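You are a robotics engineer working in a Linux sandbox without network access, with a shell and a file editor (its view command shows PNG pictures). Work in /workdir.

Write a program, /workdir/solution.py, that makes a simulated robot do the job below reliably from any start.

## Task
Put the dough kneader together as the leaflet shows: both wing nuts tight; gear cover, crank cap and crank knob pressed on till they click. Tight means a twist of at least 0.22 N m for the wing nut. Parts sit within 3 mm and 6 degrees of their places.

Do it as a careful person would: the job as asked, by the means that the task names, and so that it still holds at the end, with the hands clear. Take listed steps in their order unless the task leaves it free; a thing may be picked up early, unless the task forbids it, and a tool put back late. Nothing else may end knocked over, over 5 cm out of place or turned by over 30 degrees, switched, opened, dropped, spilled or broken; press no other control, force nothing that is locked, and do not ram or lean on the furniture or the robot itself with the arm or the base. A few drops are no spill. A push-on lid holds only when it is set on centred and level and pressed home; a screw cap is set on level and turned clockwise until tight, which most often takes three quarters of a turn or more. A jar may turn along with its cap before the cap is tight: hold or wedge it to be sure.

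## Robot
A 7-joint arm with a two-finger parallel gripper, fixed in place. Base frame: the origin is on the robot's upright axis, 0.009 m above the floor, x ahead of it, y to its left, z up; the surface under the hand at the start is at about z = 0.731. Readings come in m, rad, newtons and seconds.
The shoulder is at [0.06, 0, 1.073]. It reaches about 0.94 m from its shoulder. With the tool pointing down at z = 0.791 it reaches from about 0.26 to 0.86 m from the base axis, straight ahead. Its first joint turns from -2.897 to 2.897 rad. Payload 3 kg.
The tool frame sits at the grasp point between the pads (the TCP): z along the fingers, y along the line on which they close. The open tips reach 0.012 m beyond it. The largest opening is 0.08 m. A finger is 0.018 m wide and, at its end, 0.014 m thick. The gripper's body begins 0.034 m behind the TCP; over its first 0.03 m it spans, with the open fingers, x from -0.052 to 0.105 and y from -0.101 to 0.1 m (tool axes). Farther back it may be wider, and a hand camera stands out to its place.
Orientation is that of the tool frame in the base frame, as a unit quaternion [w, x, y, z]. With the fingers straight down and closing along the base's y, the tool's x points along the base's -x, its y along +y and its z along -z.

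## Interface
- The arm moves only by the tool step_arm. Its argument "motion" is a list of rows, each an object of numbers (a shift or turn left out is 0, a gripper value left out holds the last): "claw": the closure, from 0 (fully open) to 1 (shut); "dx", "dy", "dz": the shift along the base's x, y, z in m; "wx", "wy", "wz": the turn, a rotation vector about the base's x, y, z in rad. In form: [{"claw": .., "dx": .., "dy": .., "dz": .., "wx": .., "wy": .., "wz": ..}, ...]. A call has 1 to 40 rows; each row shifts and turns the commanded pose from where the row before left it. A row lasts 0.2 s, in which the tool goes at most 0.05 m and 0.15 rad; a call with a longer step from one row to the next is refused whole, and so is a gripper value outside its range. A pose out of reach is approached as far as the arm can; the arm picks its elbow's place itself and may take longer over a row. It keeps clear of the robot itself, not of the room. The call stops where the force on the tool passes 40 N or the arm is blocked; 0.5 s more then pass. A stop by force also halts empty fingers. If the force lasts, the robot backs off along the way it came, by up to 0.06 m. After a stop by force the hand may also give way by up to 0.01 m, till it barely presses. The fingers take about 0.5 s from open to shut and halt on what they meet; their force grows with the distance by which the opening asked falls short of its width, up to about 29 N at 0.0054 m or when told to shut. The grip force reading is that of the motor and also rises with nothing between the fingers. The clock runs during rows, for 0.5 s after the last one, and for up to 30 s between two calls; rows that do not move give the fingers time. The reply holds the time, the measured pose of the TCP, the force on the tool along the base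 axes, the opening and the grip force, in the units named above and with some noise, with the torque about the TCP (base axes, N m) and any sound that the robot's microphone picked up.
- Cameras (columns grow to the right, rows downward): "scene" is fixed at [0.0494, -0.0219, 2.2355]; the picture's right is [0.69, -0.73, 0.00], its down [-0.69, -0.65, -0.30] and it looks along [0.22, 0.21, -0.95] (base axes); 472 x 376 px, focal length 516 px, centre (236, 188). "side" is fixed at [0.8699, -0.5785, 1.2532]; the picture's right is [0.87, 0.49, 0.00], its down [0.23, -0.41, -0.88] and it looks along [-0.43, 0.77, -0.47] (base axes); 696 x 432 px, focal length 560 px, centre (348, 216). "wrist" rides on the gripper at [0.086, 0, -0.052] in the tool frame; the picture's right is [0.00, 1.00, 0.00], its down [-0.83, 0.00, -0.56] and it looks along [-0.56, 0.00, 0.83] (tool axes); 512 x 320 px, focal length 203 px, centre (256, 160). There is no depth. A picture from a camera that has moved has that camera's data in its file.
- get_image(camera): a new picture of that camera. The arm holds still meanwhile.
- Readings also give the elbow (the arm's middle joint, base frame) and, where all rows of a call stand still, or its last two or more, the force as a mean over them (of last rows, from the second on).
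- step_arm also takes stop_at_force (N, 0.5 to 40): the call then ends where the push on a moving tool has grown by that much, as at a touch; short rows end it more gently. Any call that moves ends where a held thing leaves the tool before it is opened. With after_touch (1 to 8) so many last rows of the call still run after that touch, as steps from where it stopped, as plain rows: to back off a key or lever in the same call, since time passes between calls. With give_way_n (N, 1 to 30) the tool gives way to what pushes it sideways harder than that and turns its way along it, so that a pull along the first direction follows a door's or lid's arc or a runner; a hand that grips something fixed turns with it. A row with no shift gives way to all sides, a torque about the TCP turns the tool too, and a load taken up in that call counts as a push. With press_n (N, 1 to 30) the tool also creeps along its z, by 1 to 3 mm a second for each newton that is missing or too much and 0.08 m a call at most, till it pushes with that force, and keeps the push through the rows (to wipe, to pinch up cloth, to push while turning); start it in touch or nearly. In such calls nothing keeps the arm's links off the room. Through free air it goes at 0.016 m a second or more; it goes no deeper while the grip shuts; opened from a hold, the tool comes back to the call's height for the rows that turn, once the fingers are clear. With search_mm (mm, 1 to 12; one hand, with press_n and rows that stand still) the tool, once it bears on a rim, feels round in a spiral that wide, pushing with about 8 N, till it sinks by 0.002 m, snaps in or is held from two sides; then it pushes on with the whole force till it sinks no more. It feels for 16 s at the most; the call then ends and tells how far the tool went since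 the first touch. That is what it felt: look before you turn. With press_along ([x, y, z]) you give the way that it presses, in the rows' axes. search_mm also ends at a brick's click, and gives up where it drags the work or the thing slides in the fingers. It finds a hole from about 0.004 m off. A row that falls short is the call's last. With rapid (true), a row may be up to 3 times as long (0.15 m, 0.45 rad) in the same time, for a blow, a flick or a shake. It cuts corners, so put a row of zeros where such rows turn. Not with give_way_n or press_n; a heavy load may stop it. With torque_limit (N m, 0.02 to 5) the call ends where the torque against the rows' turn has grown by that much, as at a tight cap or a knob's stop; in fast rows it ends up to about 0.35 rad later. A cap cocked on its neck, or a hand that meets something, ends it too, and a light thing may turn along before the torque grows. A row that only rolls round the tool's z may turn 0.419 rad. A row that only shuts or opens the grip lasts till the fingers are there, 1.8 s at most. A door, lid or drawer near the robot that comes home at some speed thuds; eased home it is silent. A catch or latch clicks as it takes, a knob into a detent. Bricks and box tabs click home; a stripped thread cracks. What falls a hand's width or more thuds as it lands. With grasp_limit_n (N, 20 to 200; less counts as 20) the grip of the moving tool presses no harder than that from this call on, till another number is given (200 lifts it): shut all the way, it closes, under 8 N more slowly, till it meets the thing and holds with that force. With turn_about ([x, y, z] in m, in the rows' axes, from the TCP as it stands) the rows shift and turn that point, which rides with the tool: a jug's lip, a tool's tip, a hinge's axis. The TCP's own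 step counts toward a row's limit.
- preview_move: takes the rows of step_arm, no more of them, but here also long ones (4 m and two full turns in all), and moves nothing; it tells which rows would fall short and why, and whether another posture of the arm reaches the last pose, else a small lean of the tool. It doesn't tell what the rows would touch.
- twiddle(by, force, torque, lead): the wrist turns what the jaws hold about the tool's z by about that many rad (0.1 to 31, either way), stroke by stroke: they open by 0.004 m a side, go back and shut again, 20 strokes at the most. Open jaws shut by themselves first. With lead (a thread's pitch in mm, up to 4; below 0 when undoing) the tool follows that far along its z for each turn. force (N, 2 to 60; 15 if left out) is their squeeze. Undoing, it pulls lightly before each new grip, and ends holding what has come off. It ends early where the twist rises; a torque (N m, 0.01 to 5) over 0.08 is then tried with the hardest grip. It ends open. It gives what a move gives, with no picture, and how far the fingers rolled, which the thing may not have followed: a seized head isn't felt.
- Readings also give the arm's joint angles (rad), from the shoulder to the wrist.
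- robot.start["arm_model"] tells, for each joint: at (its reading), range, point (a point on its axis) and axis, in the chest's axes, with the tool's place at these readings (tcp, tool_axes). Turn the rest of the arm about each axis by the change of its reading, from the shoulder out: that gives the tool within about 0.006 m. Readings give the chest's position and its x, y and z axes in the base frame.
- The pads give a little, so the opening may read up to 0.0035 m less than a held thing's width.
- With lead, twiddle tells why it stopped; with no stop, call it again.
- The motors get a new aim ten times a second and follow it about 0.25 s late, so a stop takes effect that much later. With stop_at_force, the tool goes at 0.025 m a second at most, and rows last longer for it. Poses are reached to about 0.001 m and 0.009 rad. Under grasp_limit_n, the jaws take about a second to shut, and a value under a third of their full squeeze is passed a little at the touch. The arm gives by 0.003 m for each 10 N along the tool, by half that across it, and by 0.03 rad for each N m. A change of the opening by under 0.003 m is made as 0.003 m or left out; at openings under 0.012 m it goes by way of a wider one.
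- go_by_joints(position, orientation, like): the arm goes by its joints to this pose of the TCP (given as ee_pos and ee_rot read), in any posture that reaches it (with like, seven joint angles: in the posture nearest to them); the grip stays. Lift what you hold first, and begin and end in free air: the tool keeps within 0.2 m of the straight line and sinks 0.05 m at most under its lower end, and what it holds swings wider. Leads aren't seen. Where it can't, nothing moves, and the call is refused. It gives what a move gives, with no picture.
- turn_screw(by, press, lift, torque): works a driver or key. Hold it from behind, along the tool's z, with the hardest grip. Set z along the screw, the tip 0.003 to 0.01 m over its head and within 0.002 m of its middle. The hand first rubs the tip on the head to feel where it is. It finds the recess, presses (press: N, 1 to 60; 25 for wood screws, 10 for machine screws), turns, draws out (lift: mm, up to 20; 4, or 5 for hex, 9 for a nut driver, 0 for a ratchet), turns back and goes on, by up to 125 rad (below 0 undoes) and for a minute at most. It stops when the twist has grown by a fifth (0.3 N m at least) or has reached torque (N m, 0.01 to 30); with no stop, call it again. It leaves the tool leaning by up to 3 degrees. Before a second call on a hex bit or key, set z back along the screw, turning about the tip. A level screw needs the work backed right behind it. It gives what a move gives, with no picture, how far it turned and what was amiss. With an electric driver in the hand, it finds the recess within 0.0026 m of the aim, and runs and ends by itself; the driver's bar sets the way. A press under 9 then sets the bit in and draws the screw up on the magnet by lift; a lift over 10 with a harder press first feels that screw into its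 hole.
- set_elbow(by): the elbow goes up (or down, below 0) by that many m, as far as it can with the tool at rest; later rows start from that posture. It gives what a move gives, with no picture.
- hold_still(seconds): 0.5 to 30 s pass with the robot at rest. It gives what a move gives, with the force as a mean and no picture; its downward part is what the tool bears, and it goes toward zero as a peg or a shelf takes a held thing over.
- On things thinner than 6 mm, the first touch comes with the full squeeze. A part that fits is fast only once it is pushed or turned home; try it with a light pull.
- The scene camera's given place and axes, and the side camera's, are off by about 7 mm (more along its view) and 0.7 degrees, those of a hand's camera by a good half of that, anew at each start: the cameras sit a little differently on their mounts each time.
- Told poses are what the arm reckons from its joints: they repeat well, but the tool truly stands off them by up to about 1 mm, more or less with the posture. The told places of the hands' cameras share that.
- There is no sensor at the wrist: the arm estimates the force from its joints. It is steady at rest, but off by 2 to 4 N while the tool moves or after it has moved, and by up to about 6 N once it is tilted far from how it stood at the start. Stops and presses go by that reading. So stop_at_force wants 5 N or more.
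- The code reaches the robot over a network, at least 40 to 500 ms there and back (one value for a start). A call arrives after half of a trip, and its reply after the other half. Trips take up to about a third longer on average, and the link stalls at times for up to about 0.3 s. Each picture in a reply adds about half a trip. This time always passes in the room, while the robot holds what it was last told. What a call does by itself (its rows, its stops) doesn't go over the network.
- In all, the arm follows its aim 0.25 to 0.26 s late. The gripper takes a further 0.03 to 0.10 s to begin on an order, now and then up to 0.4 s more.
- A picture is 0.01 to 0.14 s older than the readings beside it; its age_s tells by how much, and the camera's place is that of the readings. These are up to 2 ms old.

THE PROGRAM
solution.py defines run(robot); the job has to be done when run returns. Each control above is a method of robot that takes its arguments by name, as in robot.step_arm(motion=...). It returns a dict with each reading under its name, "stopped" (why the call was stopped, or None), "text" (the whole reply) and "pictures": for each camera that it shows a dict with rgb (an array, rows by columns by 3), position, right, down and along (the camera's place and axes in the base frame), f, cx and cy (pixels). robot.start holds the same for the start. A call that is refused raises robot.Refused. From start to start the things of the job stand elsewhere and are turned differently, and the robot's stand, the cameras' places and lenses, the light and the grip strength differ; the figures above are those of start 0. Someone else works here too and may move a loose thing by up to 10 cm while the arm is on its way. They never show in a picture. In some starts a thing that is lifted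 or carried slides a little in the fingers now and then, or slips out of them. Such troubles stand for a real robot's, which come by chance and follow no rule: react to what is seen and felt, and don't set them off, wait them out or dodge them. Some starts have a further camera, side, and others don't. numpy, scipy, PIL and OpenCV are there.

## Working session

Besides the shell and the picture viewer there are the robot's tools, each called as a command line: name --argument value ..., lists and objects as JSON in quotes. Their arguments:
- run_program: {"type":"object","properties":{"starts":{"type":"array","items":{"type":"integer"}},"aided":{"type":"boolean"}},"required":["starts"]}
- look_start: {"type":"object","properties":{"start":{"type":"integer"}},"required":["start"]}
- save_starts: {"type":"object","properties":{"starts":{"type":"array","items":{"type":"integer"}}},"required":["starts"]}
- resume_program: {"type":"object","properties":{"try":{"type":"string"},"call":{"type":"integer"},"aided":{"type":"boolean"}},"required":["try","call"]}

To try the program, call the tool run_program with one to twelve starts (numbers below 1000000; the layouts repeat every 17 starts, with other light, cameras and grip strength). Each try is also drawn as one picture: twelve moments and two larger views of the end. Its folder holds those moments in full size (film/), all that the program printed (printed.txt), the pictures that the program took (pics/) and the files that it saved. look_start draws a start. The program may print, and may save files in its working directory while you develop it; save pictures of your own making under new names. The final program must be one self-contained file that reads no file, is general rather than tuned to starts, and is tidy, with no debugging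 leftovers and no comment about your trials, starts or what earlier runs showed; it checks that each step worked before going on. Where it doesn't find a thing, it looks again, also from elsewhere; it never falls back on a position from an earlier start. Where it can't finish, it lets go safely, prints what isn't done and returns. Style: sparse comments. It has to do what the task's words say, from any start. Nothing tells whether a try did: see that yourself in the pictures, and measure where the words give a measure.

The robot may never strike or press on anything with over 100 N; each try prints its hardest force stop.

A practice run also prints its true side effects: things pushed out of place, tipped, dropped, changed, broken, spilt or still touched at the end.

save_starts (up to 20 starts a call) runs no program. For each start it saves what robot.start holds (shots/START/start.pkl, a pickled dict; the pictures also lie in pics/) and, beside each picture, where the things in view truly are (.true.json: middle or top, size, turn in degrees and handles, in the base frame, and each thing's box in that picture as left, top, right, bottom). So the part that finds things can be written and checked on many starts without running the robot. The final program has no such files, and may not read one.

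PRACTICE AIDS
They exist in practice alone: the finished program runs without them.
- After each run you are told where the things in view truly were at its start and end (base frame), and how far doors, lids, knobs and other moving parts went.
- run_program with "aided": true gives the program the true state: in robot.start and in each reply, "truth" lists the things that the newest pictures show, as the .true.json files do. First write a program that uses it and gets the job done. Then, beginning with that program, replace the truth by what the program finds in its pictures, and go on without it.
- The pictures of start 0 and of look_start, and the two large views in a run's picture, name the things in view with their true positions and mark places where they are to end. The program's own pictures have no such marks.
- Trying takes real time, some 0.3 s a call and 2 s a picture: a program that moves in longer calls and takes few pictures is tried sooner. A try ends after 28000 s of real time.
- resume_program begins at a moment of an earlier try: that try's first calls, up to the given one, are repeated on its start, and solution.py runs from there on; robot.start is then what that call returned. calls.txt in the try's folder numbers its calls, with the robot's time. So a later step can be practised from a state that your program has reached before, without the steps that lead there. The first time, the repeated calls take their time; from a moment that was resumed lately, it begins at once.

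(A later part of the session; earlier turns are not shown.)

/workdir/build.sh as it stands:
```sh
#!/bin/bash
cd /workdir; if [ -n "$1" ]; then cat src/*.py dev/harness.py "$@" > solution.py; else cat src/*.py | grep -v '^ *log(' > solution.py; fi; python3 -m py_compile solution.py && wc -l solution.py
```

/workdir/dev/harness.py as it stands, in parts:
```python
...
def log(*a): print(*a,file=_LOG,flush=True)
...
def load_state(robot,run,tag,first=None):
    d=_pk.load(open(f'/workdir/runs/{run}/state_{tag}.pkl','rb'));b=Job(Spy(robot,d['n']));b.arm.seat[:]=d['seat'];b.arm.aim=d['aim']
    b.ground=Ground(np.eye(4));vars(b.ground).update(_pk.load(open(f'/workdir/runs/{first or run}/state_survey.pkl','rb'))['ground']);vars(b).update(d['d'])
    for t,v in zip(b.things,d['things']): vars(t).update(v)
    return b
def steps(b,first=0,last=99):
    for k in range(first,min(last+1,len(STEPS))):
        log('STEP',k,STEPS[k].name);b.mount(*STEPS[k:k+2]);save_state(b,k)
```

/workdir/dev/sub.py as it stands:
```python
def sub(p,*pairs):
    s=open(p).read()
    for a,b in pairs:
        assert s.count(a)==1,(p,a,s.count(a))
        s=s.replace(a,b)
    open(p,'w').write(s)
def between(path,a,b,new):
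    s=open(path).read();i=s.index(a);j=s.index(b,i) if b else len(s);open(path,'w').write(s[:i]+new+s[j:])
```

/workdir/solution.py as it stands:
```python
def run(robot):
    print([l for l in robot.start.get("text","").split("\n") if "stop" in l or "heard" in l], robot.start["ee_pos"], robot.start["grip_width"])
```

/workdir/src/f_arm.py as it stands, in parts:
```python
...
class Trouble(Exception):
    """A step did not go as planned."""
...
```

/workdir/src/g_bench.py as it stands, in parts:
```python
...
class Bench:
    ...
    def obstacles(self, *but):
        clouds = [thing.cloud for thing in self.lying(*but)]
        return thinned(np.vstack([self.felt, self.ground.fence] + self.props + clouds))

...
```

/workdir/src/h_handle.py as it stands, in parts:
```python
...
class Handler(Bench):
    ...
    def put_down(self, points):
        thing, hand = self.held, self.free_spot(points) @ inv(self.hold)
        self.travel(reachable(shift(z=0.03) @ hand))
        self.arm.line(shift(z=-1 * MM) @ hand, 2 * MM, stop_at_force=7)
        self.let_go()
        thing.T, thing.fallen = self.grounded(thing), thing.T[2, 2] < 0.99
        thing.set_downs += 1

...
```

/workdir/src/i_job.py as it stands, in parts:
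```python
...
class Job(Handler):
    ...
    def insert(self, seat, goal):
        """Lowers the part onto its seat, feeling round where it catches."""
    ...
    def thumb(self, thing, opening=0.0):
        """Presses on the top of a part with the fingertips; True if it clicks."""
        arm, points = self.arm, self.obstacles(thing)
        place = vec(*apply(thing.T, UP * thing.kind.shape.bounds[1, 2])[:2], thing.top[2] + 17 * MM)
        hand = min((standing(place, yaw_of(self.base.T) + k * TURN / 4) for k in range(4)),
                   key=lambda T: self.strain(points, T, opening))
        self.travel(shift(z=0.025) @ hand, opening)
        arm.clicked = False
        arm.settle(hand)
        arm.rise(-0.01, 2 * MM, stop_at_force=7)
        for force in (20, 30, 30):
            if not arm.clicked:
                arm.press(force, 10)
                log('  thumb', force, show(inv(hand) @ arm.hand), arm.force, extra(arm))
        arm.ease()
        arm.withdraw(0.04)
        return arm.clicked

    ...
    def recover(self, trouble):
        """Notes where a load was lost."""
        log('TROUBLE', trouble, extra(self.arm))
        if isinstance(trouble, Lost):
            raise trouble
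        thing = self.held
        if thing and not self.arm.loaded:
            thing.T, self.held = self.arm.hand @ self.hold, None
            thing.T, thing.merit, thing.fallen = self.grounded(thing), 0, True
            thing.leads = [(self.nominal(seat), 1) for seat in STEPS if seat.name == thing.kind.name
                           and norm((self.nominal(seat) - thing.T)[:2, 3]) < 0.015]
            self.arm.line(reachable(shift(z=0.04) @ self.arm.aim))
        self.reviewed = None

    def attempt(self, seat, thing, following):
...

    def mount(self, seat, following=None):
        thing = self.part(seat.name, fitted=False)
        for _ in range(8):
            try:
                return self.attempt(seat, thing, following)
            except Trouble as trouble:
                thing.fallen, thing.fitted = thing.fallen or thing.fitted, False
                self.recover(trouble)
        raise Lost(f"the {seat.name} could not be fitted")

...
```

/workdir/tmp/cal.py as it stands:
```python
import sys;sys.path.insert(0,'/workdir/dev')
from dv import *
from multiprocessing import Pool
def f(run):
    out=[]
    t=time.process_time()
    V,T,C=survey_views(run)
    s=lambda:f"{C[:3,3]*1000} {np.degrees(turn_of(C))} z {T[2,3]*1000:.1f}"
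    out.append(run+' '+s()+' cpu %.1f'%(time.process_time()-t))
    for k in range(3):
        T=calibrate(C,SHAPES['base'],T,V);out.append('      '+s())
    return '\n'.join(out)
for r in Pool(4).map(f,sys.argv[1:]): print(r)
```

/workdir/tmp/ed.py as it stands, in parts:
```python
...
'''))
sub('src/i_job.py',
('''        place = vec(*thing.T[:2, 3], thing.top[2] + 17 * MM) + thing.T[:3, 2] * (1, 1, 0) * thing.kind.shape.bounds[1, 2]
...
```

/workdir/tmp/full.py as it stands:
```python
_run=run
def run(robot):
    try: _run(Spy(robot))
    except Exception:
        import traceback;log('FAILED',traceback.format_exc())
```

resume_program --try "043_start117" --call 673

```text
start 117: the program ran to its end; ended at 1335 s after 0 calls; force stops 0; side effects: kn bridge is still touched; kn bush is still touched; picture: runs/048_start117/film.png
truly, at the start (base frame, m): kneader base middle [0.486, -0.056, 0.811], turned -93.0 degrees; kneader bowl middle [0.582, 0.389, 0.792], turned 120.0 degrees; drive shaft middle [0.482, 0.149, 0.813], turned -93.0 degrees; dough blade middle [0.391, 0.31, 0.773], turned -93.0 degrees; pillar sleeve middle [0.612, 0.142, 0.801], turned -93.0 degrees; pillar sleeve middle [0.547, 0.146, 0.801], turned -93.0 degrees; kneader bridge middle [0.454, -0.445, 0.775], turned -3.0 degrees; post washer middle [0.334, -0.253, 0.757], turned -93.0 degrees; post washer middle [0.331, -0.308, 0.757], turned -93.0 degrees; brass bush middle [0.448, -0.375, 0.756], turned -93.0 degrees; large gear middle [0.697, -0.375, 0.749], turned 111.0 degrees; steel pinion middle [0.512, -0.252, 0.777], turned 83.0 degrees; kneader crank middle [0.345, 0.0, 0.754], turned 26.0 degrees; breaker rod middle [0.376, 0.22, 0.789],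 turned -93.0 degrees; water dripper middle [0.315, 0.116, 0.762], turned 106.0 degrees; wing nut middle [0.319, -0.073, 0.749], turned 158.0 degrees
truly, at the end (base frame, m): kneader base middle [0.485, -0.056, 0.811], turned -93.0 degrees; kneader bowl middle [0.485, -0.055, 0.805], turned 174.0 degrees; drive shaft middle [0.486, -0.055, 0.835], turned -154.0 degrees; dough blade middle [0.48, -0.064, 0.799], turned -93.0 degrees; pillar sleeve middle [0.478, -0.176, 0.812], turned -75.0 degrees; kneader bridge middle [0.486, -0.056, 0.879], turned -93.0 degrees; post washer middle [0.493, 0.064, 0.874], turned -175.0 degrees; brass bush middle [0.487, -0.056, 0.875], turned -18.0 degrees; large gear middle [0.697, -0.375, 0.749], turned 111.0 degrees; steel pinion middle [0.512, -0.252, 0.777], turned 83.0 degrees; kneader crank middle [0.339, -0.581, 0.754], turned -30.0 degrees; breaker rod middle [0.376, 0.22, 0.789], turned -93.0 degrees; water dripper middle [0.315, 0.116, 0.762], turned 106.0 degrees; wing nut middle [0.478, -0.176, 0.884], turned -88.0 degrees; wing nut middle [0.492, 0.064, 0.884], turned 90.0 degrees; gear cover middle [0.588, -0.287, 0.764], turned -93.0 degrees
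[] [0.4873, -0.0563, 0.8854] 0.0251
```

resume_program --try "043_start117" --call 686

```text
start 117: the program ran to its end; ended at 1362 s after 0 calls; force stops 1, the hardest at 45 N; side effects: kn bush is still touched; picture: runs/049_start117/film.png
truly, at the start (base frame, m): kneader base middle [0.486, -0.056, 0.811], turned -93.0 degrees; kneader bowl middle [0.582, 0.389, 0.792], turned 120.0 degrees; drive shaft middle [0.482, 0.149, 0.813], turned -93.0 degrees; dough blade middle [0.391, 0.31, 0.773], turned -93.0 degrees; pillar sleeve middle [0.612, 0.142, 0.801], turned -93.0 degrees; pillar sleeve middle [0.547, 0.146, 0.801], turned -93.0 degrees; kneader bridge middle [0.454, -0.445, 0.775], turned -3.0 degrees; post washer middle [0.334, -0.253, 0.757], turned -93.0 degrees; post washer middle [0.331, -0.308, 0.757], turned -93.0 degrees; brass bush middle [0.448, -0.375, 0.756], turned -93.0 degrees; large gear middle [0.697, -0.375, 0.749], turned 111.0 degrees; steel pinion middle [0.512, -0.252, 0.777], turned 83.0 degrees; kneader crank middle [0.345, 0.0, 0.754], turned 26.0 degrees; breaker rod middle [0.376, 0.22, 0.789], turned -93.0 degrees; water dripper middle [0.315, 0.116, 0.762], turned 106.0 degrees; wing nut middle [0.319, -0.073, 0.749], turned 158.0 degrees
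truly, at the end (base frame, m): kneader base middle [0.485, -0.056, 0.811], turned -93.0 degrees; kneader bowl middle [0.485, -0.055, 0.805], turned 174.0 degrees; drive shaft middle [0.486, -0.055, 0.835], turned -154.0 degrees; dough blade middle [0.48, -0.064, 0.799], turned -93.0 degrees; pillar sleeve middle [0.493, 0.063, 0.813], turned -84.0 degrees; pillar sleeve middle [0.478, -0.176, 0.813], turned -75.0 degrees; kneader bridge middle [0.486, -0.056, 0.88], turned -93.0 degrees; post washer middle [0.493, 0.064, 0.874], turned -175.0 degrees; post washer middle [0.479, -0.176, 0.874], turned 172.0 degrees; brass bush middle [0.487, -0.056, 0.873], turned -18.0 degrees; large gear middle [0.697, -0.375, 0.749], turned 111.0 degrees; steel pinion middle [0.512, -0.252, 0.777], turned 83.0 degrees; kneader crank middle [0.339, -0.581, 0.754], turned -30.0 degrees; breaker rod middle [0.376, 0.22, 0.789], turned -93.0 degrees; water dripper middle [0.315, 0.116, 0.762], turned 106.0 degrees; wing nut middle [0.478, -0.176, 0.884], turned -88.0 degrees
['stops so far: 1, the hardest at 45 N', 'stopped in row 2: the force on the tool passed its limit at 45 N (the readings are from after the stop); the commanded pose is now the measured one'] [0.487, -0.0566, 0.8936] 0.0158
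```

```bash
cd /workdir && grep -h "thumb" runs/0[234]*/log.txt | awk '{k=$2; s=($0~/snap|click/)?"snap":"none"; c[k" "s]++} END{for(i in c)print i,c[i]}' | sort; grep -h "  press" runs/0[34]*/log.txt | grep -E "snap|click" | awk '{c[$2]++} END{for(i in c)print "press",i,c[i]}' | sort; python3 - <<'E'
import sys; sys.path.insert(0,'dev')
from sub import sub
sub('src/i_job.py',('''for force in (20, 30, 30):''','''for force in (16, 24, 30, 30):'''),
('''        if isinstance(trouble, Lost):
            raise trouble
''','''        if isinstance(trouble, Lost):
            raise trouble
        print(f"Setback: {trouble}.")
'''),
('''        for _ in range(8):
            try:
                return self.attempt(seat, thing, following)
''','''        for setbacks in range(9):
            try:
                if self.held and setbacks in (3, 6):
                    self.put_down(self.obstacles())
                return self.attempt(seat, thing, following)
'''),
('''    def mount(self, seat, following=None):
''','''    def mount(self, seat, following=None):
        """A part that will not go in is set down now and then, for a fresh grip."""
'''))
E
cat tmp/res.py; python3 tmp/cal.py 044_start116 042_start111 | grep start
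```

```text
20 none 9
20 snap 1
30 none 18
press 12 22
press 18 84
press 24 38
def run(robot):
    b=load_state(robot,'037_start102',11);a=b.arm;a.aim=a.hand
    g=b.part('pinion',False);g.T=b.base.T@shift(.154,.028);g.fallen=True
    steps(b,12,12)
_run=run
def run(robot):
    try: _run(robot)
    except Exception:
        import traceback;log('FAILED',traceback.format_exc())
044_start116 [-6.78  3.6   2.48] [0.09 0.37 0.06] z 731.1 cpu 0.9
042_start111 [-2.56  1.23  1.99] [ 0.37 -0.39  0.12] z 740.1 cpu 0.9
```

```bash
cd /workdir && cat > tmp/res.py <<'E'
def run(robot):
    b=load_state(robot,'044_start116',6);a=b.arm;a.aim=a.hand
    n=[0];ins=b.insert
    def insert(seat,goal):
        if not b.held.set_downs: raise Trouble('test: does not go in')
        ins(seat,goal)
    b.insert=insert
    steps(b,7,7)
_run=run
def run(robot):
    try: _run(robot)
    except Exception:
        import traceback;log('FAILED',traceback.format_exc())
E
./build.sh tmp/res.py
```

```text
2162 solution.py
```

resume_program --try "044_start116" --call 349

```text
start 116: the program ran to its end; ended at 1036 s after 81 calls; force stops 0; side effects: none; picture: runs/050_start116/film.png
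truly, at the start (base frame, m): kneader base middle [0.242, 0.408, 0.803], turned -30.0 degrees; kneader bowl middle [-0.009, 0.661, 0.785], turned -32.0 degrees; drive shaft middle [0.07, 0.524, 0.804], turned -32.0 degrees; dough blade middle [-0.183, 0.519, 0.764], turned -140.0 degrees; pillar sleeve middle [0.139, 0.634, 0.792], turned -32.0 degrees; pillar sleeve middle [0.104, 0.579, 0.792], turned -32.0 degrees; kneader bridge middle [0.578, 0.214, 0.766], turned 58.0 degrees; post washer middle [0.352, 0.201, 0.748], turned -32.0 degrees; post washer middle [0.399, 0.172, 0.748], turned -32.0 degrees; brass bush middle [0.513, 0.243, 0.747], turned -32.0 degrees; large gear middle [0.662, 0.187, 0.74], turned 59.0 degrees; steel pinion middle [0.458, 0.158, 0.768], turned -122.0 degrees; kneader crank middle [0.469, 0.341, 0.753], turned -32.0 degrees; breaker rod middle [-0.043, 0.465, 0.78], turned -32.0 degrees; water dripper middle [0.102, 0.306, 0.753], turned -74.0 degrees; wing nut middle [0.228, 0.265, 0.74], turned 139.0 degrees
truly, at the end (base frame, m): kneader base middle [0.242, 0.408, 0.803], turned -30.0 degrees; kneader bowl middle [0.243, 0.407, 0.797], turned -79.0 degrees; drive shaft middle [0.242, 0.407, 0.826], turned -31.0 degrees; dough blade middle [0.232, 0.407, 0.79], turned -150.0 degrees; pillar sleeve middle [0.346, 0.348, 0.804], turned -21.0 degrees; pillar sleeve middle [0.138, 0.467, 0.804], turned -22.0 degrees; kneader bridge middle [0.242, 0.407, 0.871], turned -30.0 degrees; post washer middle [0.138, 0.468, 0.865], turned 60.0 degrees; post washer middle [0.346, 0.348, 0.865], turned 84.0 degrees; brass bush middle [0.513, 0.243, 0.747], turned -32.0 degrees; large gear middle [0.662, 0.187, 0.74], turned 59.0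 degrees; steel pinion middle [0.458, 0.158, 0.768], turned -122.0 degrees; kneader crank middle [0.469, 0.341, 0.753], turned -32.0 degrees; breaker rod middle [-0.043, 0.464, 0.78], turned -32.0 degrees; water dripper middle [0.102, 0.306, 0.753], turned -74.0 degrees; wing nut middle [0.657, 0.062, 0.74], turned 90.0 degrees
Setback: test: does not go in.
Setback: test: does not go in.
Setback: test: does not go in.
```

```bash
cd /workdir && cut -c1-170 runs/050_start116/log.txt | tail -45
```

```text
STEP 7 washer
  review base [-0.44 -0.02  0.31] yaw 0.0 tilt [0. 0.] 0.76
  review bridge [  0.16   0.02 124.92] yaw 0.2 tilt [ 0. -0.]
  closeup washer [-0.02  0.39  1.25] yaw -8.6 tilt [0. 0.] 1.13
  grasp washer 9.6 [-0.11  0.   -6.99] yaw -66.1 tilt [0. 8.] cost 6.9 roll 0.33 lean 8 w 16 True
  in place washer [ 0.26 -0.14  0.  ] yaw -0.0 tilt [ 0. -0.] 1.19
  closed 10.0 0.014 [-2.3  1.3  1.4] [ 0.07  0.04 -0.08] yaw 0.1 tilt [ 0.  -0.2]
   track [ 0.06 -0.06  2.34] yaw -0.0 tilt [0.  4.3] [0.72 0.94 0.72 0.25 0.74 0.94] 0.014
   track [ 0.06 -0.11  2.33] yaw -0.0 tilt [0. 5.] [0.53 0.72 0.73 0.37 0.73 0.74] 0.014
  in place bridge [ 0.08  0.25 -0.09] yaw 0.1 tilt [0. 0.] 0.94
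TROUBLE test: does not go in 
  review base [ 0.26  0.17 -0.23] yaw -0.1 tilt [0. 0.] 0.75
  review bridge [  0.12  -0.07 124.92] yaw 0.3 tilt [ 0. -0.]
   track [ 0.06 -0.12  2.33] yaw -0.0 tilt [0.  5.1] [0.56 0.74 0.74 0.36 0.74 0.76] 0.014
  in place bridge [-0.6  -0.15 -0.05] yaw 0.1 tilt [0. 0.] 0.97
TROUBLE test: does not go in 
  review base [-0.05 -0.01 -0.17] yaw 0.0 tilt [0. 0.] 0.74
  review bridge [  0.1   -0.11 124.92] yaw 0.3 tilt [ 0. -0.]
   track [ 0.06 -0.13  2.32] yaw -0.0 tilt [-0.   5.1] [0.54 0.74 0.75 0.36 0.75 0.75] 0.014
  in place bridge [-0.47  0.18 -0.07] yaw 0.1 tilt [0. 0.] 0.96
TROUBLE test: does not go in 
  spot [ 52.09 195.94   9.6 ] yaw 119.9 tilt [0. 0.] 1.8 hand lean 13
  review base [-0.05 -0.11  0.22] yaw 0.1 tilt [0. 0.] 0.77
  review bridge [  0.19  -0.22 124.92] yaw 0.3 tilt [ 0. -0.]
  closeup washer [0.68 1.54 0.58] yaw 2.3 tilt [0. 0.] 1.25
  grasp washer 25.6 [  0.     0.   -13.22] yaw 5.2 tilt [0. 0.] cost 26.9 roll 0.47 lean 0 w 16 True
  in place washer [ 0.18 -0.27  0.01] yaw 0.0 tilt [ 0. -0.] 1.23
  closed 0.4 0.0147 [-2.5 -0.2  3.9] [ 0.57 -0.34 -0.24] yaw -0.1 tilt [ 0. -0.]
   track [ 0.04 -0.21  1.87] yaw 0.0 tilt [-0.1  0.4] [0.94 0.94 0.94 0.4  0.94 0.94] 0.0147
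   track [ 0.05 -0.23  1.97] yaw 0.0 tilt [-0.1  0.5] [0.9  0.91 0.9  0.39 0.9  0.91] 0.0147
  in place bridge [ 0.12  0.39 -0.28] yaw -0.1 tilt [ 0. -0.] 1.03
   track [ 0.08 -0.31  1.86] yaw 0.0 tilt [-0.1  0.7] [0.27 0.29 0.52 0.29 0.34 0.52] 0.0147
  settled [ 0.07  0.14 12.84] yaw 0.1 tilt [-0.  -0.2] [0. 0. 0.]
  lower 0 [0.37 0.04 3.34] yaw 0.1 tilt [-0.  -0.2] [-1.5  2.1  1.5] 
   track [ 0.04 -0.23  2.11] yaw 0.0 tilt [-0.1  0.3] [0.78 0.78 0.79 0.   0.79 0.79] 0.0147
  review base [-0.06  0.08  0.1 ] yaw -0.1 tilt [0. 0.] 0.76
  review bridge [  0.12  -0.13 124.92] yaw 0.3 tilt [ 0. -0.]
  review washer [119.38  -0.07 132.27] yaw 119.5 tilt [ 0. -0.] 0.75
  PLACED washer [-0.57  0.25 -0.73] 5.7307772642113085e-08 0.7477658652317998
== state 7 call 430 pic 31 t 1035.1 cpu 11 MB 113 19:34:15
```

```bash
cd /workdir && ./build.sh && python3 dev/lint.py && ./build.sh tmp/full.py && cp -r src bak/src_051
```

```text
2079 solution.py
unused def run
unused in _between {'self'}
never read {'_'}
undefined set()
2154 solution.py
```

run_program --starts '[116,126,127,128,129,130,131,132,133,134,135,136]'

```text
start 116: the program ran to its end; ended at 2402 s after 1053 calls; force stops 0; side effects: none; picture: runs/051_start116/film.png
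truly, at the start (base frame, m): kneader base middle [0.242, 0.408, 0.803], turned -30.0 degrees; kneader bowl middle [-0.009, 0.661, 0.785], turned -32.0 degrees; drive shaft middle [0.07, 0.524, 0.804], turned -32.0 degrees; dough blade middle [-0.183, 0.519, 0.764], turned -140.0 degrees; pillar sleeve middle [0.139, 0.634, 0.792], turned -32.0 degrees; pillar sleeve middle [0.104, 0.579, 0.792], turned -32.0 degrees; kneader bridge middle [0.578, 0.214, 0.766], turned 58.0 degrees; post washer middle [0.352, 0.201, 0.748], turned -32.0 degrees; post washer middle [0.399, 0.172, 0.748], turned -32.0 degrees; brass bush middle [0.513, 0.243, 0.747], turned -32.0 degrees; large gear middle [0.662, 0.187, 0.74], turned 59.0 degrees; steel pinion middle [0.458, 0.158, 0.768], turned -122.0 degrees; kneader crank middle [0.469, 0.341, 0.753], turned -32.0 degrees; breaker rod middle [-0.043, 0.465, 0.78], turned -32.0 degrees; water dripper middle [0.102, 0.306, 0.753], turned -74.0 degrees; wing nut middle [0.228, 0.265, 0.74], turned 139.0 degrees
truly, at the end (base frame, m): kneader base middle [0.242, 0.407, 0.803], turned -30.0 degrees; kneader bowl middle [0.242, 0.408, 0.797], turned -70.0 degrees; drive shaft middle [0.242, 0.408, 0.826], turned -32.0 degrees; dough blade middle [0.232, 0.408, 0.79], turned -152.0 degrees; pillar sleeve middle [0.346, 0.347, 0.804], turned -48.0 degrees; pillar sleeve middle [0.137, 0.467, 0.804], turned -35.0 degrees; kneader bridge middle [0.242, 0.407, 0.871], turned -30.0 degrees; post washer middle [0.137, 0.467, 0.865], turned 62.0 degrees; post washer middle [0.346, 0.348, 0.865], turned 73.0 degrees; brass bush middle [0.242, 0.408, 0.864], turned -44.0 degrees; large gear middle [0.242, 0.408, 0.881], turned 147.0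 degrees; steel pinion middle [0.27, 0.39, 0.893], turned -29.0 degrees; kneader crank middle [0.298, 0.375, 0.912], turned -29.0 degrees; breaker rod middle [0.193, 0.436, 0.84], turned -31.0 degrees; water dripper middle [0.308, 0.371, 0.87], turned 9.0 degrees; wing nut middle [0.138, 0.467, 0.875], turned 140.0 degrees
Setback: the washer does not go in.
The kneader is put together.

start 126: the program ran to its end; ended at 1977 s after 994 calls; force stops 0; side effects: none; picture: runs/051_start126/film.png
truly, at the start (base frame, m): kneader base middle [0.429, -0.207, 0.806], turned -102.0 degrees; kneader bowl middle [0.598, 0.164, 0.788], turned 67.0 degrees; drive shaft middle [0.47, -0.007, 0.808], turned -103.0 degrees; dough blade middle [0.382, 0.186, 0.768], turned 13.0 degrees; pillar sleeve middle [0.597, -0.036, 0.795], turned -103.0 degrees; pillar sleeve middle [0.533, -0.021, 0.795], turned -103.0 degrees; kneader bridge middle [0.342, -0.588, 0.769], turned -13.0 degrees; post washer middle [0.256, -0.378, 0.751], turned -103.0 degrees; post washer middle [0.244, -0.432, 0.751], turned -103.0 degrees; brass bush middle [0.347, -0.517, 0.751], turned -103.0 degrees; large gear middle [0.48, -0.542, 0.752], turned -103.0 degrees; steel pinion middle [0.635, -0.557, 0.763], turned 69.0 degrees; kneader crank middle [0.61, -0.611, 0.748], turned -12.0 degrees; breaker rod middle [0.378, 0.081, 0.783], turned -103.0 degrees; water dripper middle [0.292, 0.037, 0.757], turned 174.0 degrees; wing nut middle [0.28, -0.168, 0.744], turned -178.0 degrees
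truly, at the end (base frame, m): kneader base middle [0.429, -0.207, 0.806], turned -102.0 degrees; kneader bowl middle [0.429, -0.208, 0.8], turned -93.0 degrees; drive shaft middle [0.429, -0.208, 0.83], turned -165.0 degrees; dough blade middle [0.439, -0.21, 0.794], turned 15.0 degrees; pillar sleeve middle [0.404, -0.324, 0.807], turned -99.0 degrees; pillar sleeve middle [0.454, -0.09, 0.807], turned -78.0 degrees; kneader bridge middle [0.429, -0.208, 0.874], turned -102.0 degrees; post washer middle [0.454, -0.089, 0.868], turned -25.0 degrees; post washer middle [0.404, -0.325, 0.868], turned -19.0 degrees; brass bush middle [0.43, -0.208, 0.868], turned -101.0 degrees; large gear middle [0.429, -0.207, 0.885], turned -104.0 degrees; steel pinion middle [0.422, -0.24, 0.896], turned -102.0 degrees; kneader crank middle [0.415, -0.271, 0.916], turned -101.0 degrees; breaker rod middle [0.442, -0.153, 0.843], turned -71.0 degrees; water dripper middle [0.414, -0.282, 0.874], turned 23.0 degrees; wing nut middle [0.404, -0.324, 0.878], turned -93.0 degrees
Setback: the part slipped out of the fingers.
The kneader is put together.

start 127: the program ran to its end; ended at 2105 s after 1003 calls; force stops 0; side effects: none; picture: runs/051_start127/film.png
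truly, at the start (base frame, m): kneader base middle [0.377, 0.405, 0.813], turned -39.0 degrees; kneader bowl middle [0.157, 0.677, 0.795], turned -41.0 degrees; drive shaft middle [0.214, 0.529, 0.815], turned -41.0 degrees; dough blade middle [0.022, 0.529, 0.774], turned -129.0 degrees; pillar sleeve middle [0.299, 0.628, 0.802], turned -41.0 degrees; pillar sleeve middle [0.256, 0.578, 0.802], turned -41.0 degrees; kneader bridge middle [0.668, 0.145, 0.776], turned 49.0 degrees; post washer middle [0.443, 0.167, 0.758], turned -41.0 degrees; post washer middle [0.485, 0.131, 0.758], turned -41.0 degrees; brass bush middle [0.609, 0.183, 0.757], turned -41.0 degrees; large gear middle [0.781, 0.447, 0.75], turned 16.0 degrees; steel pinion middle [0.378, 0.147, 0.77], turned 147.0 degrees; kneader crank middle [0.58, 0.287, 0.763], turned -41.0 degrees; breaker rod middle [0.093, 0.488, 0.79], turned -41.0 degrees; water dripper middle [0.347, 0.236, 0.764], turned 165.0 degrees; wing nut middle [0.523, 0.108, 0.759], turned 104.0 degrees
truly, at the end (base frame, m): kneader base middle [0.377, 0.405, 0.813], turned -39.0 degrees; kneader bowl middle [0.378, 0.406, 0.807], turned -78.0 degrees; drive shaft middle [0.377, 0.405, 0.837], turned -99.0 degrees; dough blade middle [0.367, 0.407, 0.8], turned -159.0 degrees; pillar sleeve middle [0.47, 0.329, 0.814], turned -45.0 degrees; pillar sleeve middle [0.284, 0.481, 0.814], turned -10.0 degrees; kneader bridge middle [0.376, 0.405, 0.881], turned -39.0 degrees; post washer middle [0.284, 0.481, 0.875], turned -131.0 degrees; post washer middle [0.47, 0.329, 0.875], turned 61.0 degrees; brass bush middle [0.377, 0.406, 0.874], turned -27.0 degrees; large gear middle [0.377, 0.406, 0.891], turned 139.0 degrees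; steel pinion middle [0.402, 0.384, 0.903], turned -38.0 degrees; kneader crank middle [0.427, 0.364, 0.922], turned -38.0 degrees; breaker rod middle [0.333, 0.441, 0.85], turned -18.0 degrees; water dripper middle [0.435, 0.358, 0.881], turned -127.0 degrees; wing nut middle [0.47, 0.329, 0.885], turned 154.0 degrees
Setback: the fingers missed the part.
The kneader is put together.

start 128: the program ran to its end; ended at 1946 s after 1032 calls; force stops 0; side effects: none; picture: runs/051_start128/film.png
truly, at the start (base frame, m): kneader base middle [0.411, 0.492, 0.803], turned -45.0 degrees; kneader bowl middle [0.209, 0.778, 0.785], turned -45.0 degrees; drive shaft middle [0.256, 0.626, 0.804], turned -45.0 degrees; dough blade middle [0.173, 0.499, 0.763], turned 26.0 degrees; pillar sleeve middle [0.347, 0.718, 0.792], turned -45.0 degrees; pillar sleeve middle [0.301, 0.672, 0.792], turned -45.0 degrees; kneader bridge middle [0.681, 0.21, 0.766], turned 45.0 degrees; post washer middle [0.458, 0.248, 0.748], turned -45.0 degrees; post washer middle [0.497, 0.209, 0.748], turned -45.0 degrees; brass bush middle [0.624, 0.252, 0.747], turned -45.0 degrees; large gear middle [0.81, 0.451, 0.74], turned 124.0 degrees; steel pinion middle [0.511, 0.154, 0.768], turned -171.0 degrees; kneader crank middle [0.689, 0.08, 0.745], turned 85.0 degrees; breaker rod middle [0.132, 0.594, 0.78], turned -45.0 degrees; water dripper middle [0.009, 0.724, 0.753], turned 40.0 degrees; wing nut middle [0.275, 0.455, 0.741], turned -61.0 degrees
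truly, at the end (base frame, m): kneader base middle [0.411, 0.492, 0.803], turned -45.0 degrees; kneader bowl middle [0.412, 0.493, 0.797], turned -73.0 degrees; drive shaft middle [0.411, 0.493, 0.826], turned -47.0 degrees; dough blade middle [0.414, 0.483, 0.79], turned -47.0 degrees; pillar sleeve middle [0.326, 0.577, 0.804], turned -36.0 degrees; pillar sleeve middle [0.497, 0.407, 0.804], turned -38.0 degrees; kneader bridge middle [0.411, 0.492, 0.871], turned -45.0 degrees; post washer middle [0.327, 0.577, 0.865], turned 43.0 degrees; post washer middle [0.496, 0.407, 0.865], turned 35.0 degrees; brass bush middle [0.411, 0.493, 0.864], turned -51.0 degrees; large gear middle [0.411, 0.493, 0.881], turned 134.0 degrees; steel pinion middle [0.435, 0.468, 0.893], turned -44.0 degrees; kneader crank middle [0.457, 0.446, 0.912], turned -44.0 degrees; breaker rod middle [0.372, 0.532, 0.84], turned -24.0 degrees; water dripper middle [0.465, 0.439, 0.87], turned 67.0 degrees; wing nut middle [0.496, 0.407, 0.875], turned 146.0 degrees
The kneader is put together.

start 129: the program ran to its end; ended at 1967 s after 1029 calls; force stops 1, the hardest at 40 N; side effects: none; picture: runs/051_start129/film.png
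truly, at the start (base frame, m): kneader base middle [0.441, 0.371, 0.81], turned -42.0 degrees; kneader bowl middle [0.214, 0.65, 0.792], turned -42.0 degrees; drive shaft middle [0.269, 0.501, 0.812], turned -42.0 degrees; dough blade middle [0.051, 0.574, 0.772], turned -30.0 degrees; pillar sleeve middle [0.355, 0.598, 0.799], turned -42.0 degrees; pillar sleeve middle [0.312, 0.549, 0.799], turned -42.0 degrees; kneader bridge middle [0.716, 0.109, 0.773], turned 48.0 degrees; post washer middle [0.492, 0.135, 0.756], turned -42.0 degrees; post washer middle [0.533, 0.098, 0.756], turned -42.0 degrees; brass bush middle [0.657, 0.148, 0.755], turned -42.0 degrees; large gear middle [0.81, 0.36, 0.748], turned -19.0 degrees; steel pinion middle [0.732, 0.218, 0.775], turned -57.0 degrees; kneader crank middle [0.561, 0.163, 0.76], turned -52.0 degrees; breaker rod middle [0.147, 0.462, 0.787], turned -42.0 degrees; water dripper middle [0.233, 0.359, 0.761], turned 111.0 degrees; wing nut middle [0.309, 0.302, 0.748], turned -31.0 degrees
truly, at the end (base frame, m): kneader base middle [0.441, 0.37, 0.81], turned -42.0 degrees; kneader bowl middle [0.441, 0.371, 0.804], turned -89.0 degrees; drive shaft middle [0.441, 0.371, 0.834], turned -105.0 degrees; dough blade middle [0.444, 0.361, 0.798], turned -45.0 degrees; pillar sleeve middle [0.529, 0.289, 0.811], turned -36.0 degrees; pillar sleeve middle [0.352, 0.451, 0.811], turned -26.0 degrees; kneader bridge middle [0.441, 0.37, 0.878], turned -42.0 degrees; post washer middle [0.352, 0.451, 0.873], turned 26.0 degrees; post washer middle [0.529, 0.289, 0.873], turned 37.0 degrees; brass bush middle [0.441, 0.371, 0.872], turned -44.0 degrees; large gear middle [0.441, 0.371, 0.889], turned 137.0 degrees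; steel pinion middle [0.466, 0.348, 0.901], turned -43.0 degrees; kneader crank middle [0.489, 0.327, 0.92], turned -42.0 degrees; breaker rod middle [0.4, 0.408, 0.847], turned -24.0 degrees; water dripper middle [0.498, 0.32, 0.878], turned 150.0 degrees; wing nut middle [0.352, 0.451, 0.882], turned -42.0 degrees
Setback: the nut has moved.
The kneader is put together.

start 130: the program ran to its end; ended at 1950 s after 976 calls; force stops 0; side effects: none; picture: runs/051_start130/film.png
truly, at the start (base frame, m): kneader base middle [0.374, -0.3, 0.816], turned -129.0 degrees; kneader bowl middle [0.7, -0.048, 0.798], turned -25.0 degrees; drive shaft middle [0.51, -0.15, 0.818], turned -131.0 degrees; dough blade middle [0.582, 0.119, 0.775], turned 13.0 degrees; pillar sleeve middle [0.608, -0.235, 0.805], turned -131.0 degrees; pillar sleeve middle [0.559, -0.192, 0.805], turned -131.0 degrees; kneader bridge middle [0.124, -0.602, 0.779], turned -41.0 degrees; brass bush middle [0.162, -0.543, 0.761], turned -131.0 degrees; large gear middle [0.249, -0.608, 0.762], turned -150.0 degrees; steel pinion middle [0.058, -0.441, 0.781], turned -71.0 degrees; kneader crank middle [0.23, -0.236, 0.758], turned 93.0 degrees; breaker rod middle [0.469, -0.029, 0.793], turned -131.0 degrees; water dripper middle [0.278, -0.177, 0.767], turned -130.0 degrees; wing nut middle [0.468, -0.71, 0.754], turned 150.0 degrees; wing nut middle [0.121, -0.682, 0.756], turned -137.0 degrees; gear cover middle [0.291, -0.518, 0.768], turned 43.0 degrees
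truly, at the end (base frame, m): kneader base middle [0.374, -0.299, 0.816], turned -129.0 degrees; kneader bowl middle [0.374, -0.298, 0.81], turned 8.0 degrees; drive shaft middle [0.375, -0.298, 0.84], turned 171.0 degrees; dough blade middle [0.383, -0.304, 0.804], turned -9.0 degrees; pillar sleeve middle [0.299, -0.393, 0.817], turned -120.0 degrees; pillar sleeve middle [0.449, -0.206, 0.817], turned -106.0 degrees; kneader bridge middle [0.374, -0.299, 0.884], turned -129.0 degrees; brass bush middle [0.375, -0.299, 0.878], turned -130.0 degrees; large gear middle [0.375, -0.298, 0.895], turned -128.0 degrees; steel pinion middle [0.353, -0.325, 0.906], turned 52.0 degrees; kneader crank middle [0.334, -0.349, 0.926], turned -127.0 degrees; breaker rod middle [0.41, -0.255, 0.853], turned -111.0 degrees; water dripper middle [0.328, -0.358, 0.884], turned 159.0 degrees; wing nut middle [0.299, -0.393, 0.888], turned -119.0 degrees; wing nut middle [0.449, -0.206, 0.888], turned 45.0 degrees; gear cover middle [0.368, -0.307, 0.893], turned -129.0 degrees
The kneader is put together.

start 131: the program ran to its end; ended at 1794 s after 945 calls; force stops 0; side effects: none; picture: runs/051_start131/film.png
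truly, at the start (base frame, m): kneader base middle [0.42, 0.449, 0.82], turned -40.0 degrees; kneader bowl middle [0.155, 0.764, 0.802], turned 22.0 degrees; drive shaft middle [0.252, 0.568, 0.822], turned -40.0 degrees; dough blade middle [0.009, 0.575, 0.78], turned -25.0 degrees; pillar sleeve middle [0.335, 0.668, 0.809], turned -40.0 degrees; pillar sleeve middle [0.294, 0.618, 0.809], turned -40.0 degrees; kneader bridge middle [0.714, 0.192, 0.783], turned 50.0 degrees; post washer middle [0.488, 0.21, 0.765], turned -40.0 degrees; post washer middle [0.531, 0.175, 0.765], turned -40.0 degrees; brass bush middle [0.653, 0.229, 0.764], turned -40.0 degrees; large gear middle [0.842, 0.164, 0.757], turned 44.0 degrees; steel pinion middle [0.648, 0.318, 0.785], turned -180.0 degrees; kneader crank middle [0.419, 0.261, 0.762], turned -68.0 degrees; breaker rod middle [0.132, 0.525, 0.797], turned -40.0 degrees; water dripper middle [0.185, 0.472, 0.779], turned 64.0 degrees; wing nut middle [0.27, 0.381, 0.758], turned -169.0 degrees
truly, at the end (base frame, m): kneader base middle [0.42, 0.448, 0.82], turned -39.0 degrees; kneader bowl middle [0.42, 0.449, 0.814], turned -11.0 degrees; drive shaft middle [0.42, 0.449, 0.844], turned -103.0 degrees; dough blade middle [0.424, 0.439, 0.807], turned -42.0 degrees; pillar sleeve middle [0.512, 0.372, 0.821], turned -39.0 degrees; pillar sleeve middle [0.327, 0.524, 0.821], turned -21.0 degrees; kneader bridge middle [0.42, 0.448, 0.888], turned -39.0 degrees; post washer middle [0.327, 0.525, 0.882], turned 57.0 degrees; post washer middle [0.513, 0.372, 0.882], turned -116.0 degrees; brass bush middle [0.421, 0.448, 0.881], turned -26.0 degrees; large gear middle [0.42, 0.449, 0.898], turned 140.0 degrees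; steel pinion middle [0.446, 0.426, 0.91], turned -39.0 degrees; kneader crank middle [0.47, 0.406, 0.929], turned -38.0 degrees; breaker rod middle [0.377, 0.483, 0.857], turned -21.0 degrees; water dripper middle [0.479, 0.401, 0.888], turned 30.0 degrees; wing nut middle [0.327, 0.524, 0.892], turned -28.0 degrees
The kneader is put together.

start 132: the program ran to its end; ended at 2828 s after 1138 calls; force stops 0; side effects: none; picture: runs/051_start132/film.png
truly, at the start (base frame, m): kneader base middle [0.418, 0.505, 0.806], turned -34.0 degrees; kneader bowl middle [0.116, 0.786, 0.788], turned 43.0 degrees; drive shaft middle [0.239, 0.606, 0.808], turned -34.0 degrees; dough blade middle [0.192, 0.46, 0.763], turned -10.0 degrees; pillar sleeve middle [0.311, 0.714, 0.795], turned -34.0 degrees; pillar sleeve middle [0.275, 0.66, 0.795], turned -34.0 degrees; kneader bridge middle [0.738, 0.281, 0.769], turned 56.0 degrees; post washer middle [0.512, 0.275, 0.752], turned -34.0 degrees; post washer middle [0.557, 0.245, 0.752], turned -34.0 degrees; brass bush middle [0.674, 0.312, 0.751], turned -34.0 degrees; large gear middle [0.729, 0.402, 0.752], turned -116.0 degrees; steel pinion middle [0.769, 0.536, 0.763], turned 71.0 degrees; kneader crank middle [0.635, 0.249, 0.756], turned -124.0 degrees; breaker rod middle [0.124, 0.55, 0.783], turned -34.0 degrees; water dripper middle [0.424, 0.338, 0.757], turned 71.0 degrees; wing nut middle [0.286, 0.436, 0.744], turned 84.0 degrees
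truly, at the end (base frame, m): kneader base middle [0.418, 0.505, 0.806], turned -34.0 degrees; kneader bowl middle [0.418, 0.506, 0.8], turned 4.0 degrees; drive shaft middle [0.418, 0.506, 0.83], turned -91.0 degrees; dough blade middle [0.423, 0.497, 0.794], turned -31.0 degrees; pillar sleeve middle [0.318, 0.571, 0.807], turned -30.0 degrees; pillar sleeve middle [0.518, 0.439, 0.807], turned -6.0 degrees; kneader bridge middle [0.418, 0.505, 0.874], turned -33.0 degrees; post washer middle [0.319, 0.571, 0.869], turned -121.0 degrees; post washer middle [0.518, 0.439, 0.869], turned 33.0 degrees; brass bush middle [0.418, 0.506, 0.868], turned 5.0 degrees; large gear middle [0.418, 0.506, 0.885], turned -32.0 degrees; steel pinion middle [0.446, 0.487, 0.896], turned 144.0 degrees; kneader crank middle [0.635, 0.249, 0.756], turned -124.0 degrees; breaker rod middle [0.124, 0.55, 0.783], turned -34.0 degrees; water dripper middle [0.424, 0.338, 0.757], turned 71.0 degrees; wing nut middle [0.318, 0.571, 0.878], turned -8.0 degrees
Setback: the cover can't be reached.
Setback: the cover can't be reached.
Setback: the cover can't be reached.
Setback: the cover can't be reached.
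Setback: the cover can't be reached.
Setback: the cover can't be reached.
Setback: the cover can't be reached.
Setback: the cover can't be reached.
Setback: the cover can't be reached.
Setback: the cover can't be reached.
Setback: the cover can't be reached.
Setback: the cover can't be reached.
Setback: the cover can't be reached.
Setback: the cover can't be reached.
Setback: the cover can't be reached.
Stopped: the cover could not be fitted.
Not fitted: cover, dripper, rod, crank, knob, cap

start 133: the program ran to its end; ended at 1750 s after 950 calls; force stops 0; side effects: none; picture: runs/051_start133/film.png
truly, at the start (base frame, m): kneader base middle [0.242, 0.408, 0.818], turned -30.0 degrees; kneader bowl middle [-0.01, 0.661, 0.8], turned -32.0 degrees; drive shaft middle [0.07, 0.524, 0.82], turned -32.0 degrees; dough blade middle [-0.183, 0.519, 0.78], turned -140.0 degrees; pillar sleeve middle [0.138, 0.634, 0.807], turned -32.0 degrees; pillar sleeve middle [0.104, 0.579, 0.807], turned -32.0 degrees; kneader bridge middle [0.578, 0.214, 0.781], turned 58.0 degrees; post washer middle [0.352, 0.201, 0.764], turned -32.0 degrees; post washer middle [0.399, 0.172, 0.764], turned -32.0 degrees; brass bush middle [0.513, 0.243, 0.763], turned -32.0 degrees; large gear middle [0.662, 0.187, 0.756], turned 59.0 degrees; steel pinion middle [0.458, 0.158, 0.783], turned -122.0 degrees; kneader crank middle [0.469, 0.341, 0.768], turned -32.0 degrees; breaker rod middle [-0.043, 0.465, 0.795], turned -32.0 degrees; water dripper middle [0.102, 0.306, 0.769], turned -74.0 degrees; wing nut middle [0.228, 0.265, 0.756], turned 139.0 degrees
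truly, at the end (base frame, m): kneader base middle [0.242, 0.407, 0.818], turned -30.0 degrees; kneader bowl middle [0.243, 0.408, 0.812], turned -137.0 degrees; drive shaft middle [0.242, 0.408, 0.842], turned -31.0 degrees; dough blade middle [0.232, 0.408, 0.806], turned -154.0 degrees; pillar sleeve middle [0.346, 0.348, 0.819], turned -39.0 degrees; pillar sleeve middle [0.138, 0.467, 0.819], turned -21.0 degrees; kneader bridge middle [0.243, 0.407, 0.886], turned -30.0 degrees; post washer middle [0.346, 0.348, 0.88], turned -135.0 degrees; post washer middle [0.137, 0.467, 0.88], turned 81.0 degrees; brass bush middle [0.243, 0.408, 0.88], turned -41.0 degrees; large gear middle [0.242, 0.408, 0.897], turned 150.0 degrees; steel pinion middle [0.271, 0.391, 0.908], turned -29.0 degrees; kneader crank middle [0.299, 0.375, 0.928], turned -29.0 degrees; breaker rod middle [0.194, 0.435, 0.855], turned -18.0 degrees; water dripper middle [0.308, 0.37, 0.886], turned 10.0 degrees; wing nut middle [0.137, 0.467, 0.89], turned 158.0 degrees
The kneader is put together.

start 134: the program ran to its end; ended at 1768 s after 953 calls; force stops 0; side effects: none; picture: runs/051_start134/film.png
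truly, at the start (base frame, m): kneader base middle [0.486, -0.056, 0.816], turned -93.0 degrees; kneader bowl middle [0.582, 0.388, 0.797], turned 120.0 degrees; drive shaft middle [0.482, 0.149, 0.818], turned -93.0 degrees; dough blade middle [0.391, 0.31, 0.777], turned -93.0 degrees; pillar sleeve middle [0.612, 0.142, 0.805], turned -93.0 degrees; pillar sleeve middle [0.547, 0.145, 0.805], turned -93.0 degrees; kneader bridge middle [0.454, -0.445, 0.779], turned -3.0 degrees; post washer middle [0.334, -0.253, 0.761], turned -93.0 degrees; post washer middle [0.331, -0.308, 0.761], turned -93.0 degrees; brass bush middle [0.448, -0.375, 0.76], turned -93.0 degrees; large gear middle [0.697, -0.375, 0.753], turned 111.0 degrees; steel pinion middle [0.512, -0.252, 0.781], turned 83.0 degrees; kneader crank middle [0.345, 0.0, 0.758], turned 26.0 degrees; breaker rod middle [0.376, 0.22, 0.793], turned -93.0 degrees; water dripper middle [0.315, 0.116, 0.767], turned 106.0 degrees; wing nut middle [0.319, -0.073, 0.754], turned 158.0 degrees
truly, at the end (base frame, m): kneader base middle [0.485, -0.056, 0.816], turned -93.0 degrees; kneader bowl middle [0.485, -0.055, 0.81], turned 177.0 degrees; drive shaft middle [0.486, -0.056, 0.84], turned -151.0 degrees; dough blade middle [0.481, -0.065, 0.803], turned -91.0 degrees; pillar sleeve middle [0.478, -0.176, 0.817], turned -91.0 degrees; pillar sleeve middle [0.492, 0.063, 0.817], turned -62.0 degrees; kneader bridge middle [0.485, -0.056, 0.884], turned -93.0 degrees; brass bush middle [0.485, -0.056, 0.878], turned -104.0 degrees; large gear middle [0.486, -0.056, 0.895], turned 86.0 degrees; steel pinion middle [0.483, -0.09, 0.906], turned 87.0 degrees; kneader crank middle [0.482, -0.121, 0.925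], turned -93.0 degrees; breaker rod middle [0.488, 0.0, 0.853], turned -79.0 degrees; water dripper middle [0.48, -0.131, 0.884], turned -41.0 degrees; wing nut middle [0.478, -0.176, 0.888], turned -81.0 degrees; wing nut middle [0.492, 0.063, 0.888], turned 95.0 degrees; gear cover middle [0.484, -0.067, 0.893], turned -93.0 degrees
The kneader is put together.

start 135: the program ran to its end; ended at 1796 s after 935 calls; force stops 0; side effects: none; picture: runs/051_start135/film.png
truly, at the start (base frame, m): kneader base middle [0.359, -0.315, 0.81], turned -120.0 degrees; kneader bowl middle [0.598, 0.007, 0.792], turned 45.0 degrees; drive shaft middle [0.466, -0.135, 0.811], turned -121.0 degrees; dough blade middle [0.45, 0.138, 0.769], turned 110.0 degrees; pillar sleeve middle [0.577, -0.202, 0.799], turned -121.0 degrees; pillar sleeve middle [0.521, -0.168, 0.799], turned -121.0 degrees; kneader bridge middle [0.163, -0.647, 0.773], turned -31.0 degrees; post washer middle [0.147, -0.421, 0.755], turned -121.0 degrees; post washer middle [0.118, -0.468, 0.755], turned -121.0 degrees; brass bush middle [0.19, -0.582, 0.754], turned -121.0 degrees; large gear middle [0.415, -0.687, 0.747], turned 59.0 degrees; steel pinion middle [0.106, -0.76, 0.767], turned 164.0 degrees; kneader crank middle [0.288, -0.536, 0.76], turned -121.0 degrees; breaker rod middle [0.405, -0.022, 0.787], turned -121.0 degrees; water dripper middle [0.194, -0.233, 0.76], turned -146.0 degrees; wing nut middle [0.227, -0.298, 0.747], turned -139.0 degrees
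truly, at the end (base frame, m): kneader base middle [0.358, -0.314, 0.81], turned -120.0 degrees; kneader bowl middle [0.358, -0.315, 0.804], turned -77.0 degrees; drive shaft middle [0.358, -0.315, 0.833], turned 179.0 degrees; dough blade middle [0.368, -0.32, 0.797], turned -1.0 degrees; pillar sleeve middle [0.299, -0.419, 0.811], turned -114.0 degrees; pillar sleeve middle [0.417, -0.21, 0.811], turned -92.0 degrees; kneader bridge middle [0.358, -0.315, 0.878], turned -120.0 degrees; brass bush middle [0.359, -0.315, 0.872], turned -42.0 degrees; large gear middle [0.358, -0.315, 0.889], turned 60.0 degrees; steel pinion middle [0.341, -0.344, 0.9], turned -119.0 degrees; kneader crank middle [0.326, -0.371, 0.919], turned -118.0 degrees; breaker rod middle [0.386, -0.266, 0.847], turned -101.0 degrees; water dripper middle [0.321, -0.38, 0.877], turned 133.0 degrees; wing nut middle [0.418, -0.21, 0.882], turned -106.0 degrees; wing nut middle [0.299, -0.419, 0.882], turned 68.0 degrees; gear cover middle [0.353, -0.324, 0.887], turned -120.0 degrees
The kneader is put together.

start 136: the program ran to its end; ended at 2016 s after 1063 calls; force stops 0; side effects: none; picture: runs/051_start136/film.png
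truly, at the start (base frame, m): kneader base middle [0.422, 0.288, 0.809], turned -45.0 degrees; kneader bowl middle [0.219, 0.653, 0.791], turned 132.0 degrees; drive shaft middle [0.286, 0.436, 0.811], turned -49.0 degrees; dough blade middle [0.028, 0.505, 0.771], turned 132.0 degrees; pillar sleeve middle [0.384, 0.521, 0.798], turned -49.0 degrees; pillar sleeve middle [0.335, 0.479, 0.798], turned -49.0 degrees; kneader bridge middle [0.677, -0.012, 0.772], turned 41.0 degrees; post washer middle [0.458, 0.044, 0.755], turned -49.0 degrees; post washer middle [0.494, 0.002, 0.755], turned -49.0 degrees; brass bush middle [0.624, 0.035, 0.754], turned -49.0 degrees; large gear middle [0.84, 0.206, 0.747], turned -123.0 degrees; steel pinion middle [0.587, 0.143, 0.774], turned -78.0 degrees; kneader crank middle [0.355, 0.117, 0.751], turned 136.0 degrees; breaker rod middle [0.16, 0.414, 0.786], turned -49.0 degrees; water dripper middle [0.105, 0.458, 0.768], turned 4.0 degrees; wing nut middle [0.498, -0.075, 0.749], turned 22.0 degrees
truly, at the end (base frame, m): kneader base middle [0.42, 0.287, 0.809], turned -45.0 degrees; kneader bowl middle [0.421, 0.288, 0.803], turned 88.0 degrees; drive shaft middle [0.421, 0.287, 0.833], turned -104.0 degrees; dough blade middle [0.428, 0.295, 0.797], turned 76.0 degrees; pillar sleeve middle [0.506, 0.202, 0.81], turned -41.0 degrees; pillar sleeve middle [0.335, 0.372, 0.81], turned -31.0 degrees; kneader bridge middle [0.42, 0.287, 0.877], turned -45.0 degrees; post washer middle [0.335, 0.372, 0.872], turned 41.0 degrees; post washer middle [0.506, 0.202, 0.872], turned 36.0 degrees; brass bush middle [0.421, 0.287, 0.871], turned 32.0 degrees; large gear middle [0.421, 0.287, 0.888], turned -45.0 degrees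; steel pinion middle [0.444, 0.263, 0.9], turned -45.0 degrees; kneader crank middle [0.467, 0.241, 0.919], turned -44.0 degrees; breaker rod middle [0.381, 0.326, 0.846], turned -35.0 degrees; water dripper middle [0.474, 0.233, 0.877], turned 24.0 degrees; wing nut middle [0.335, 0.372, 0.881], turned -33.0 degrees
Setback: the fingers missed the part.
The kneader is put together.
```

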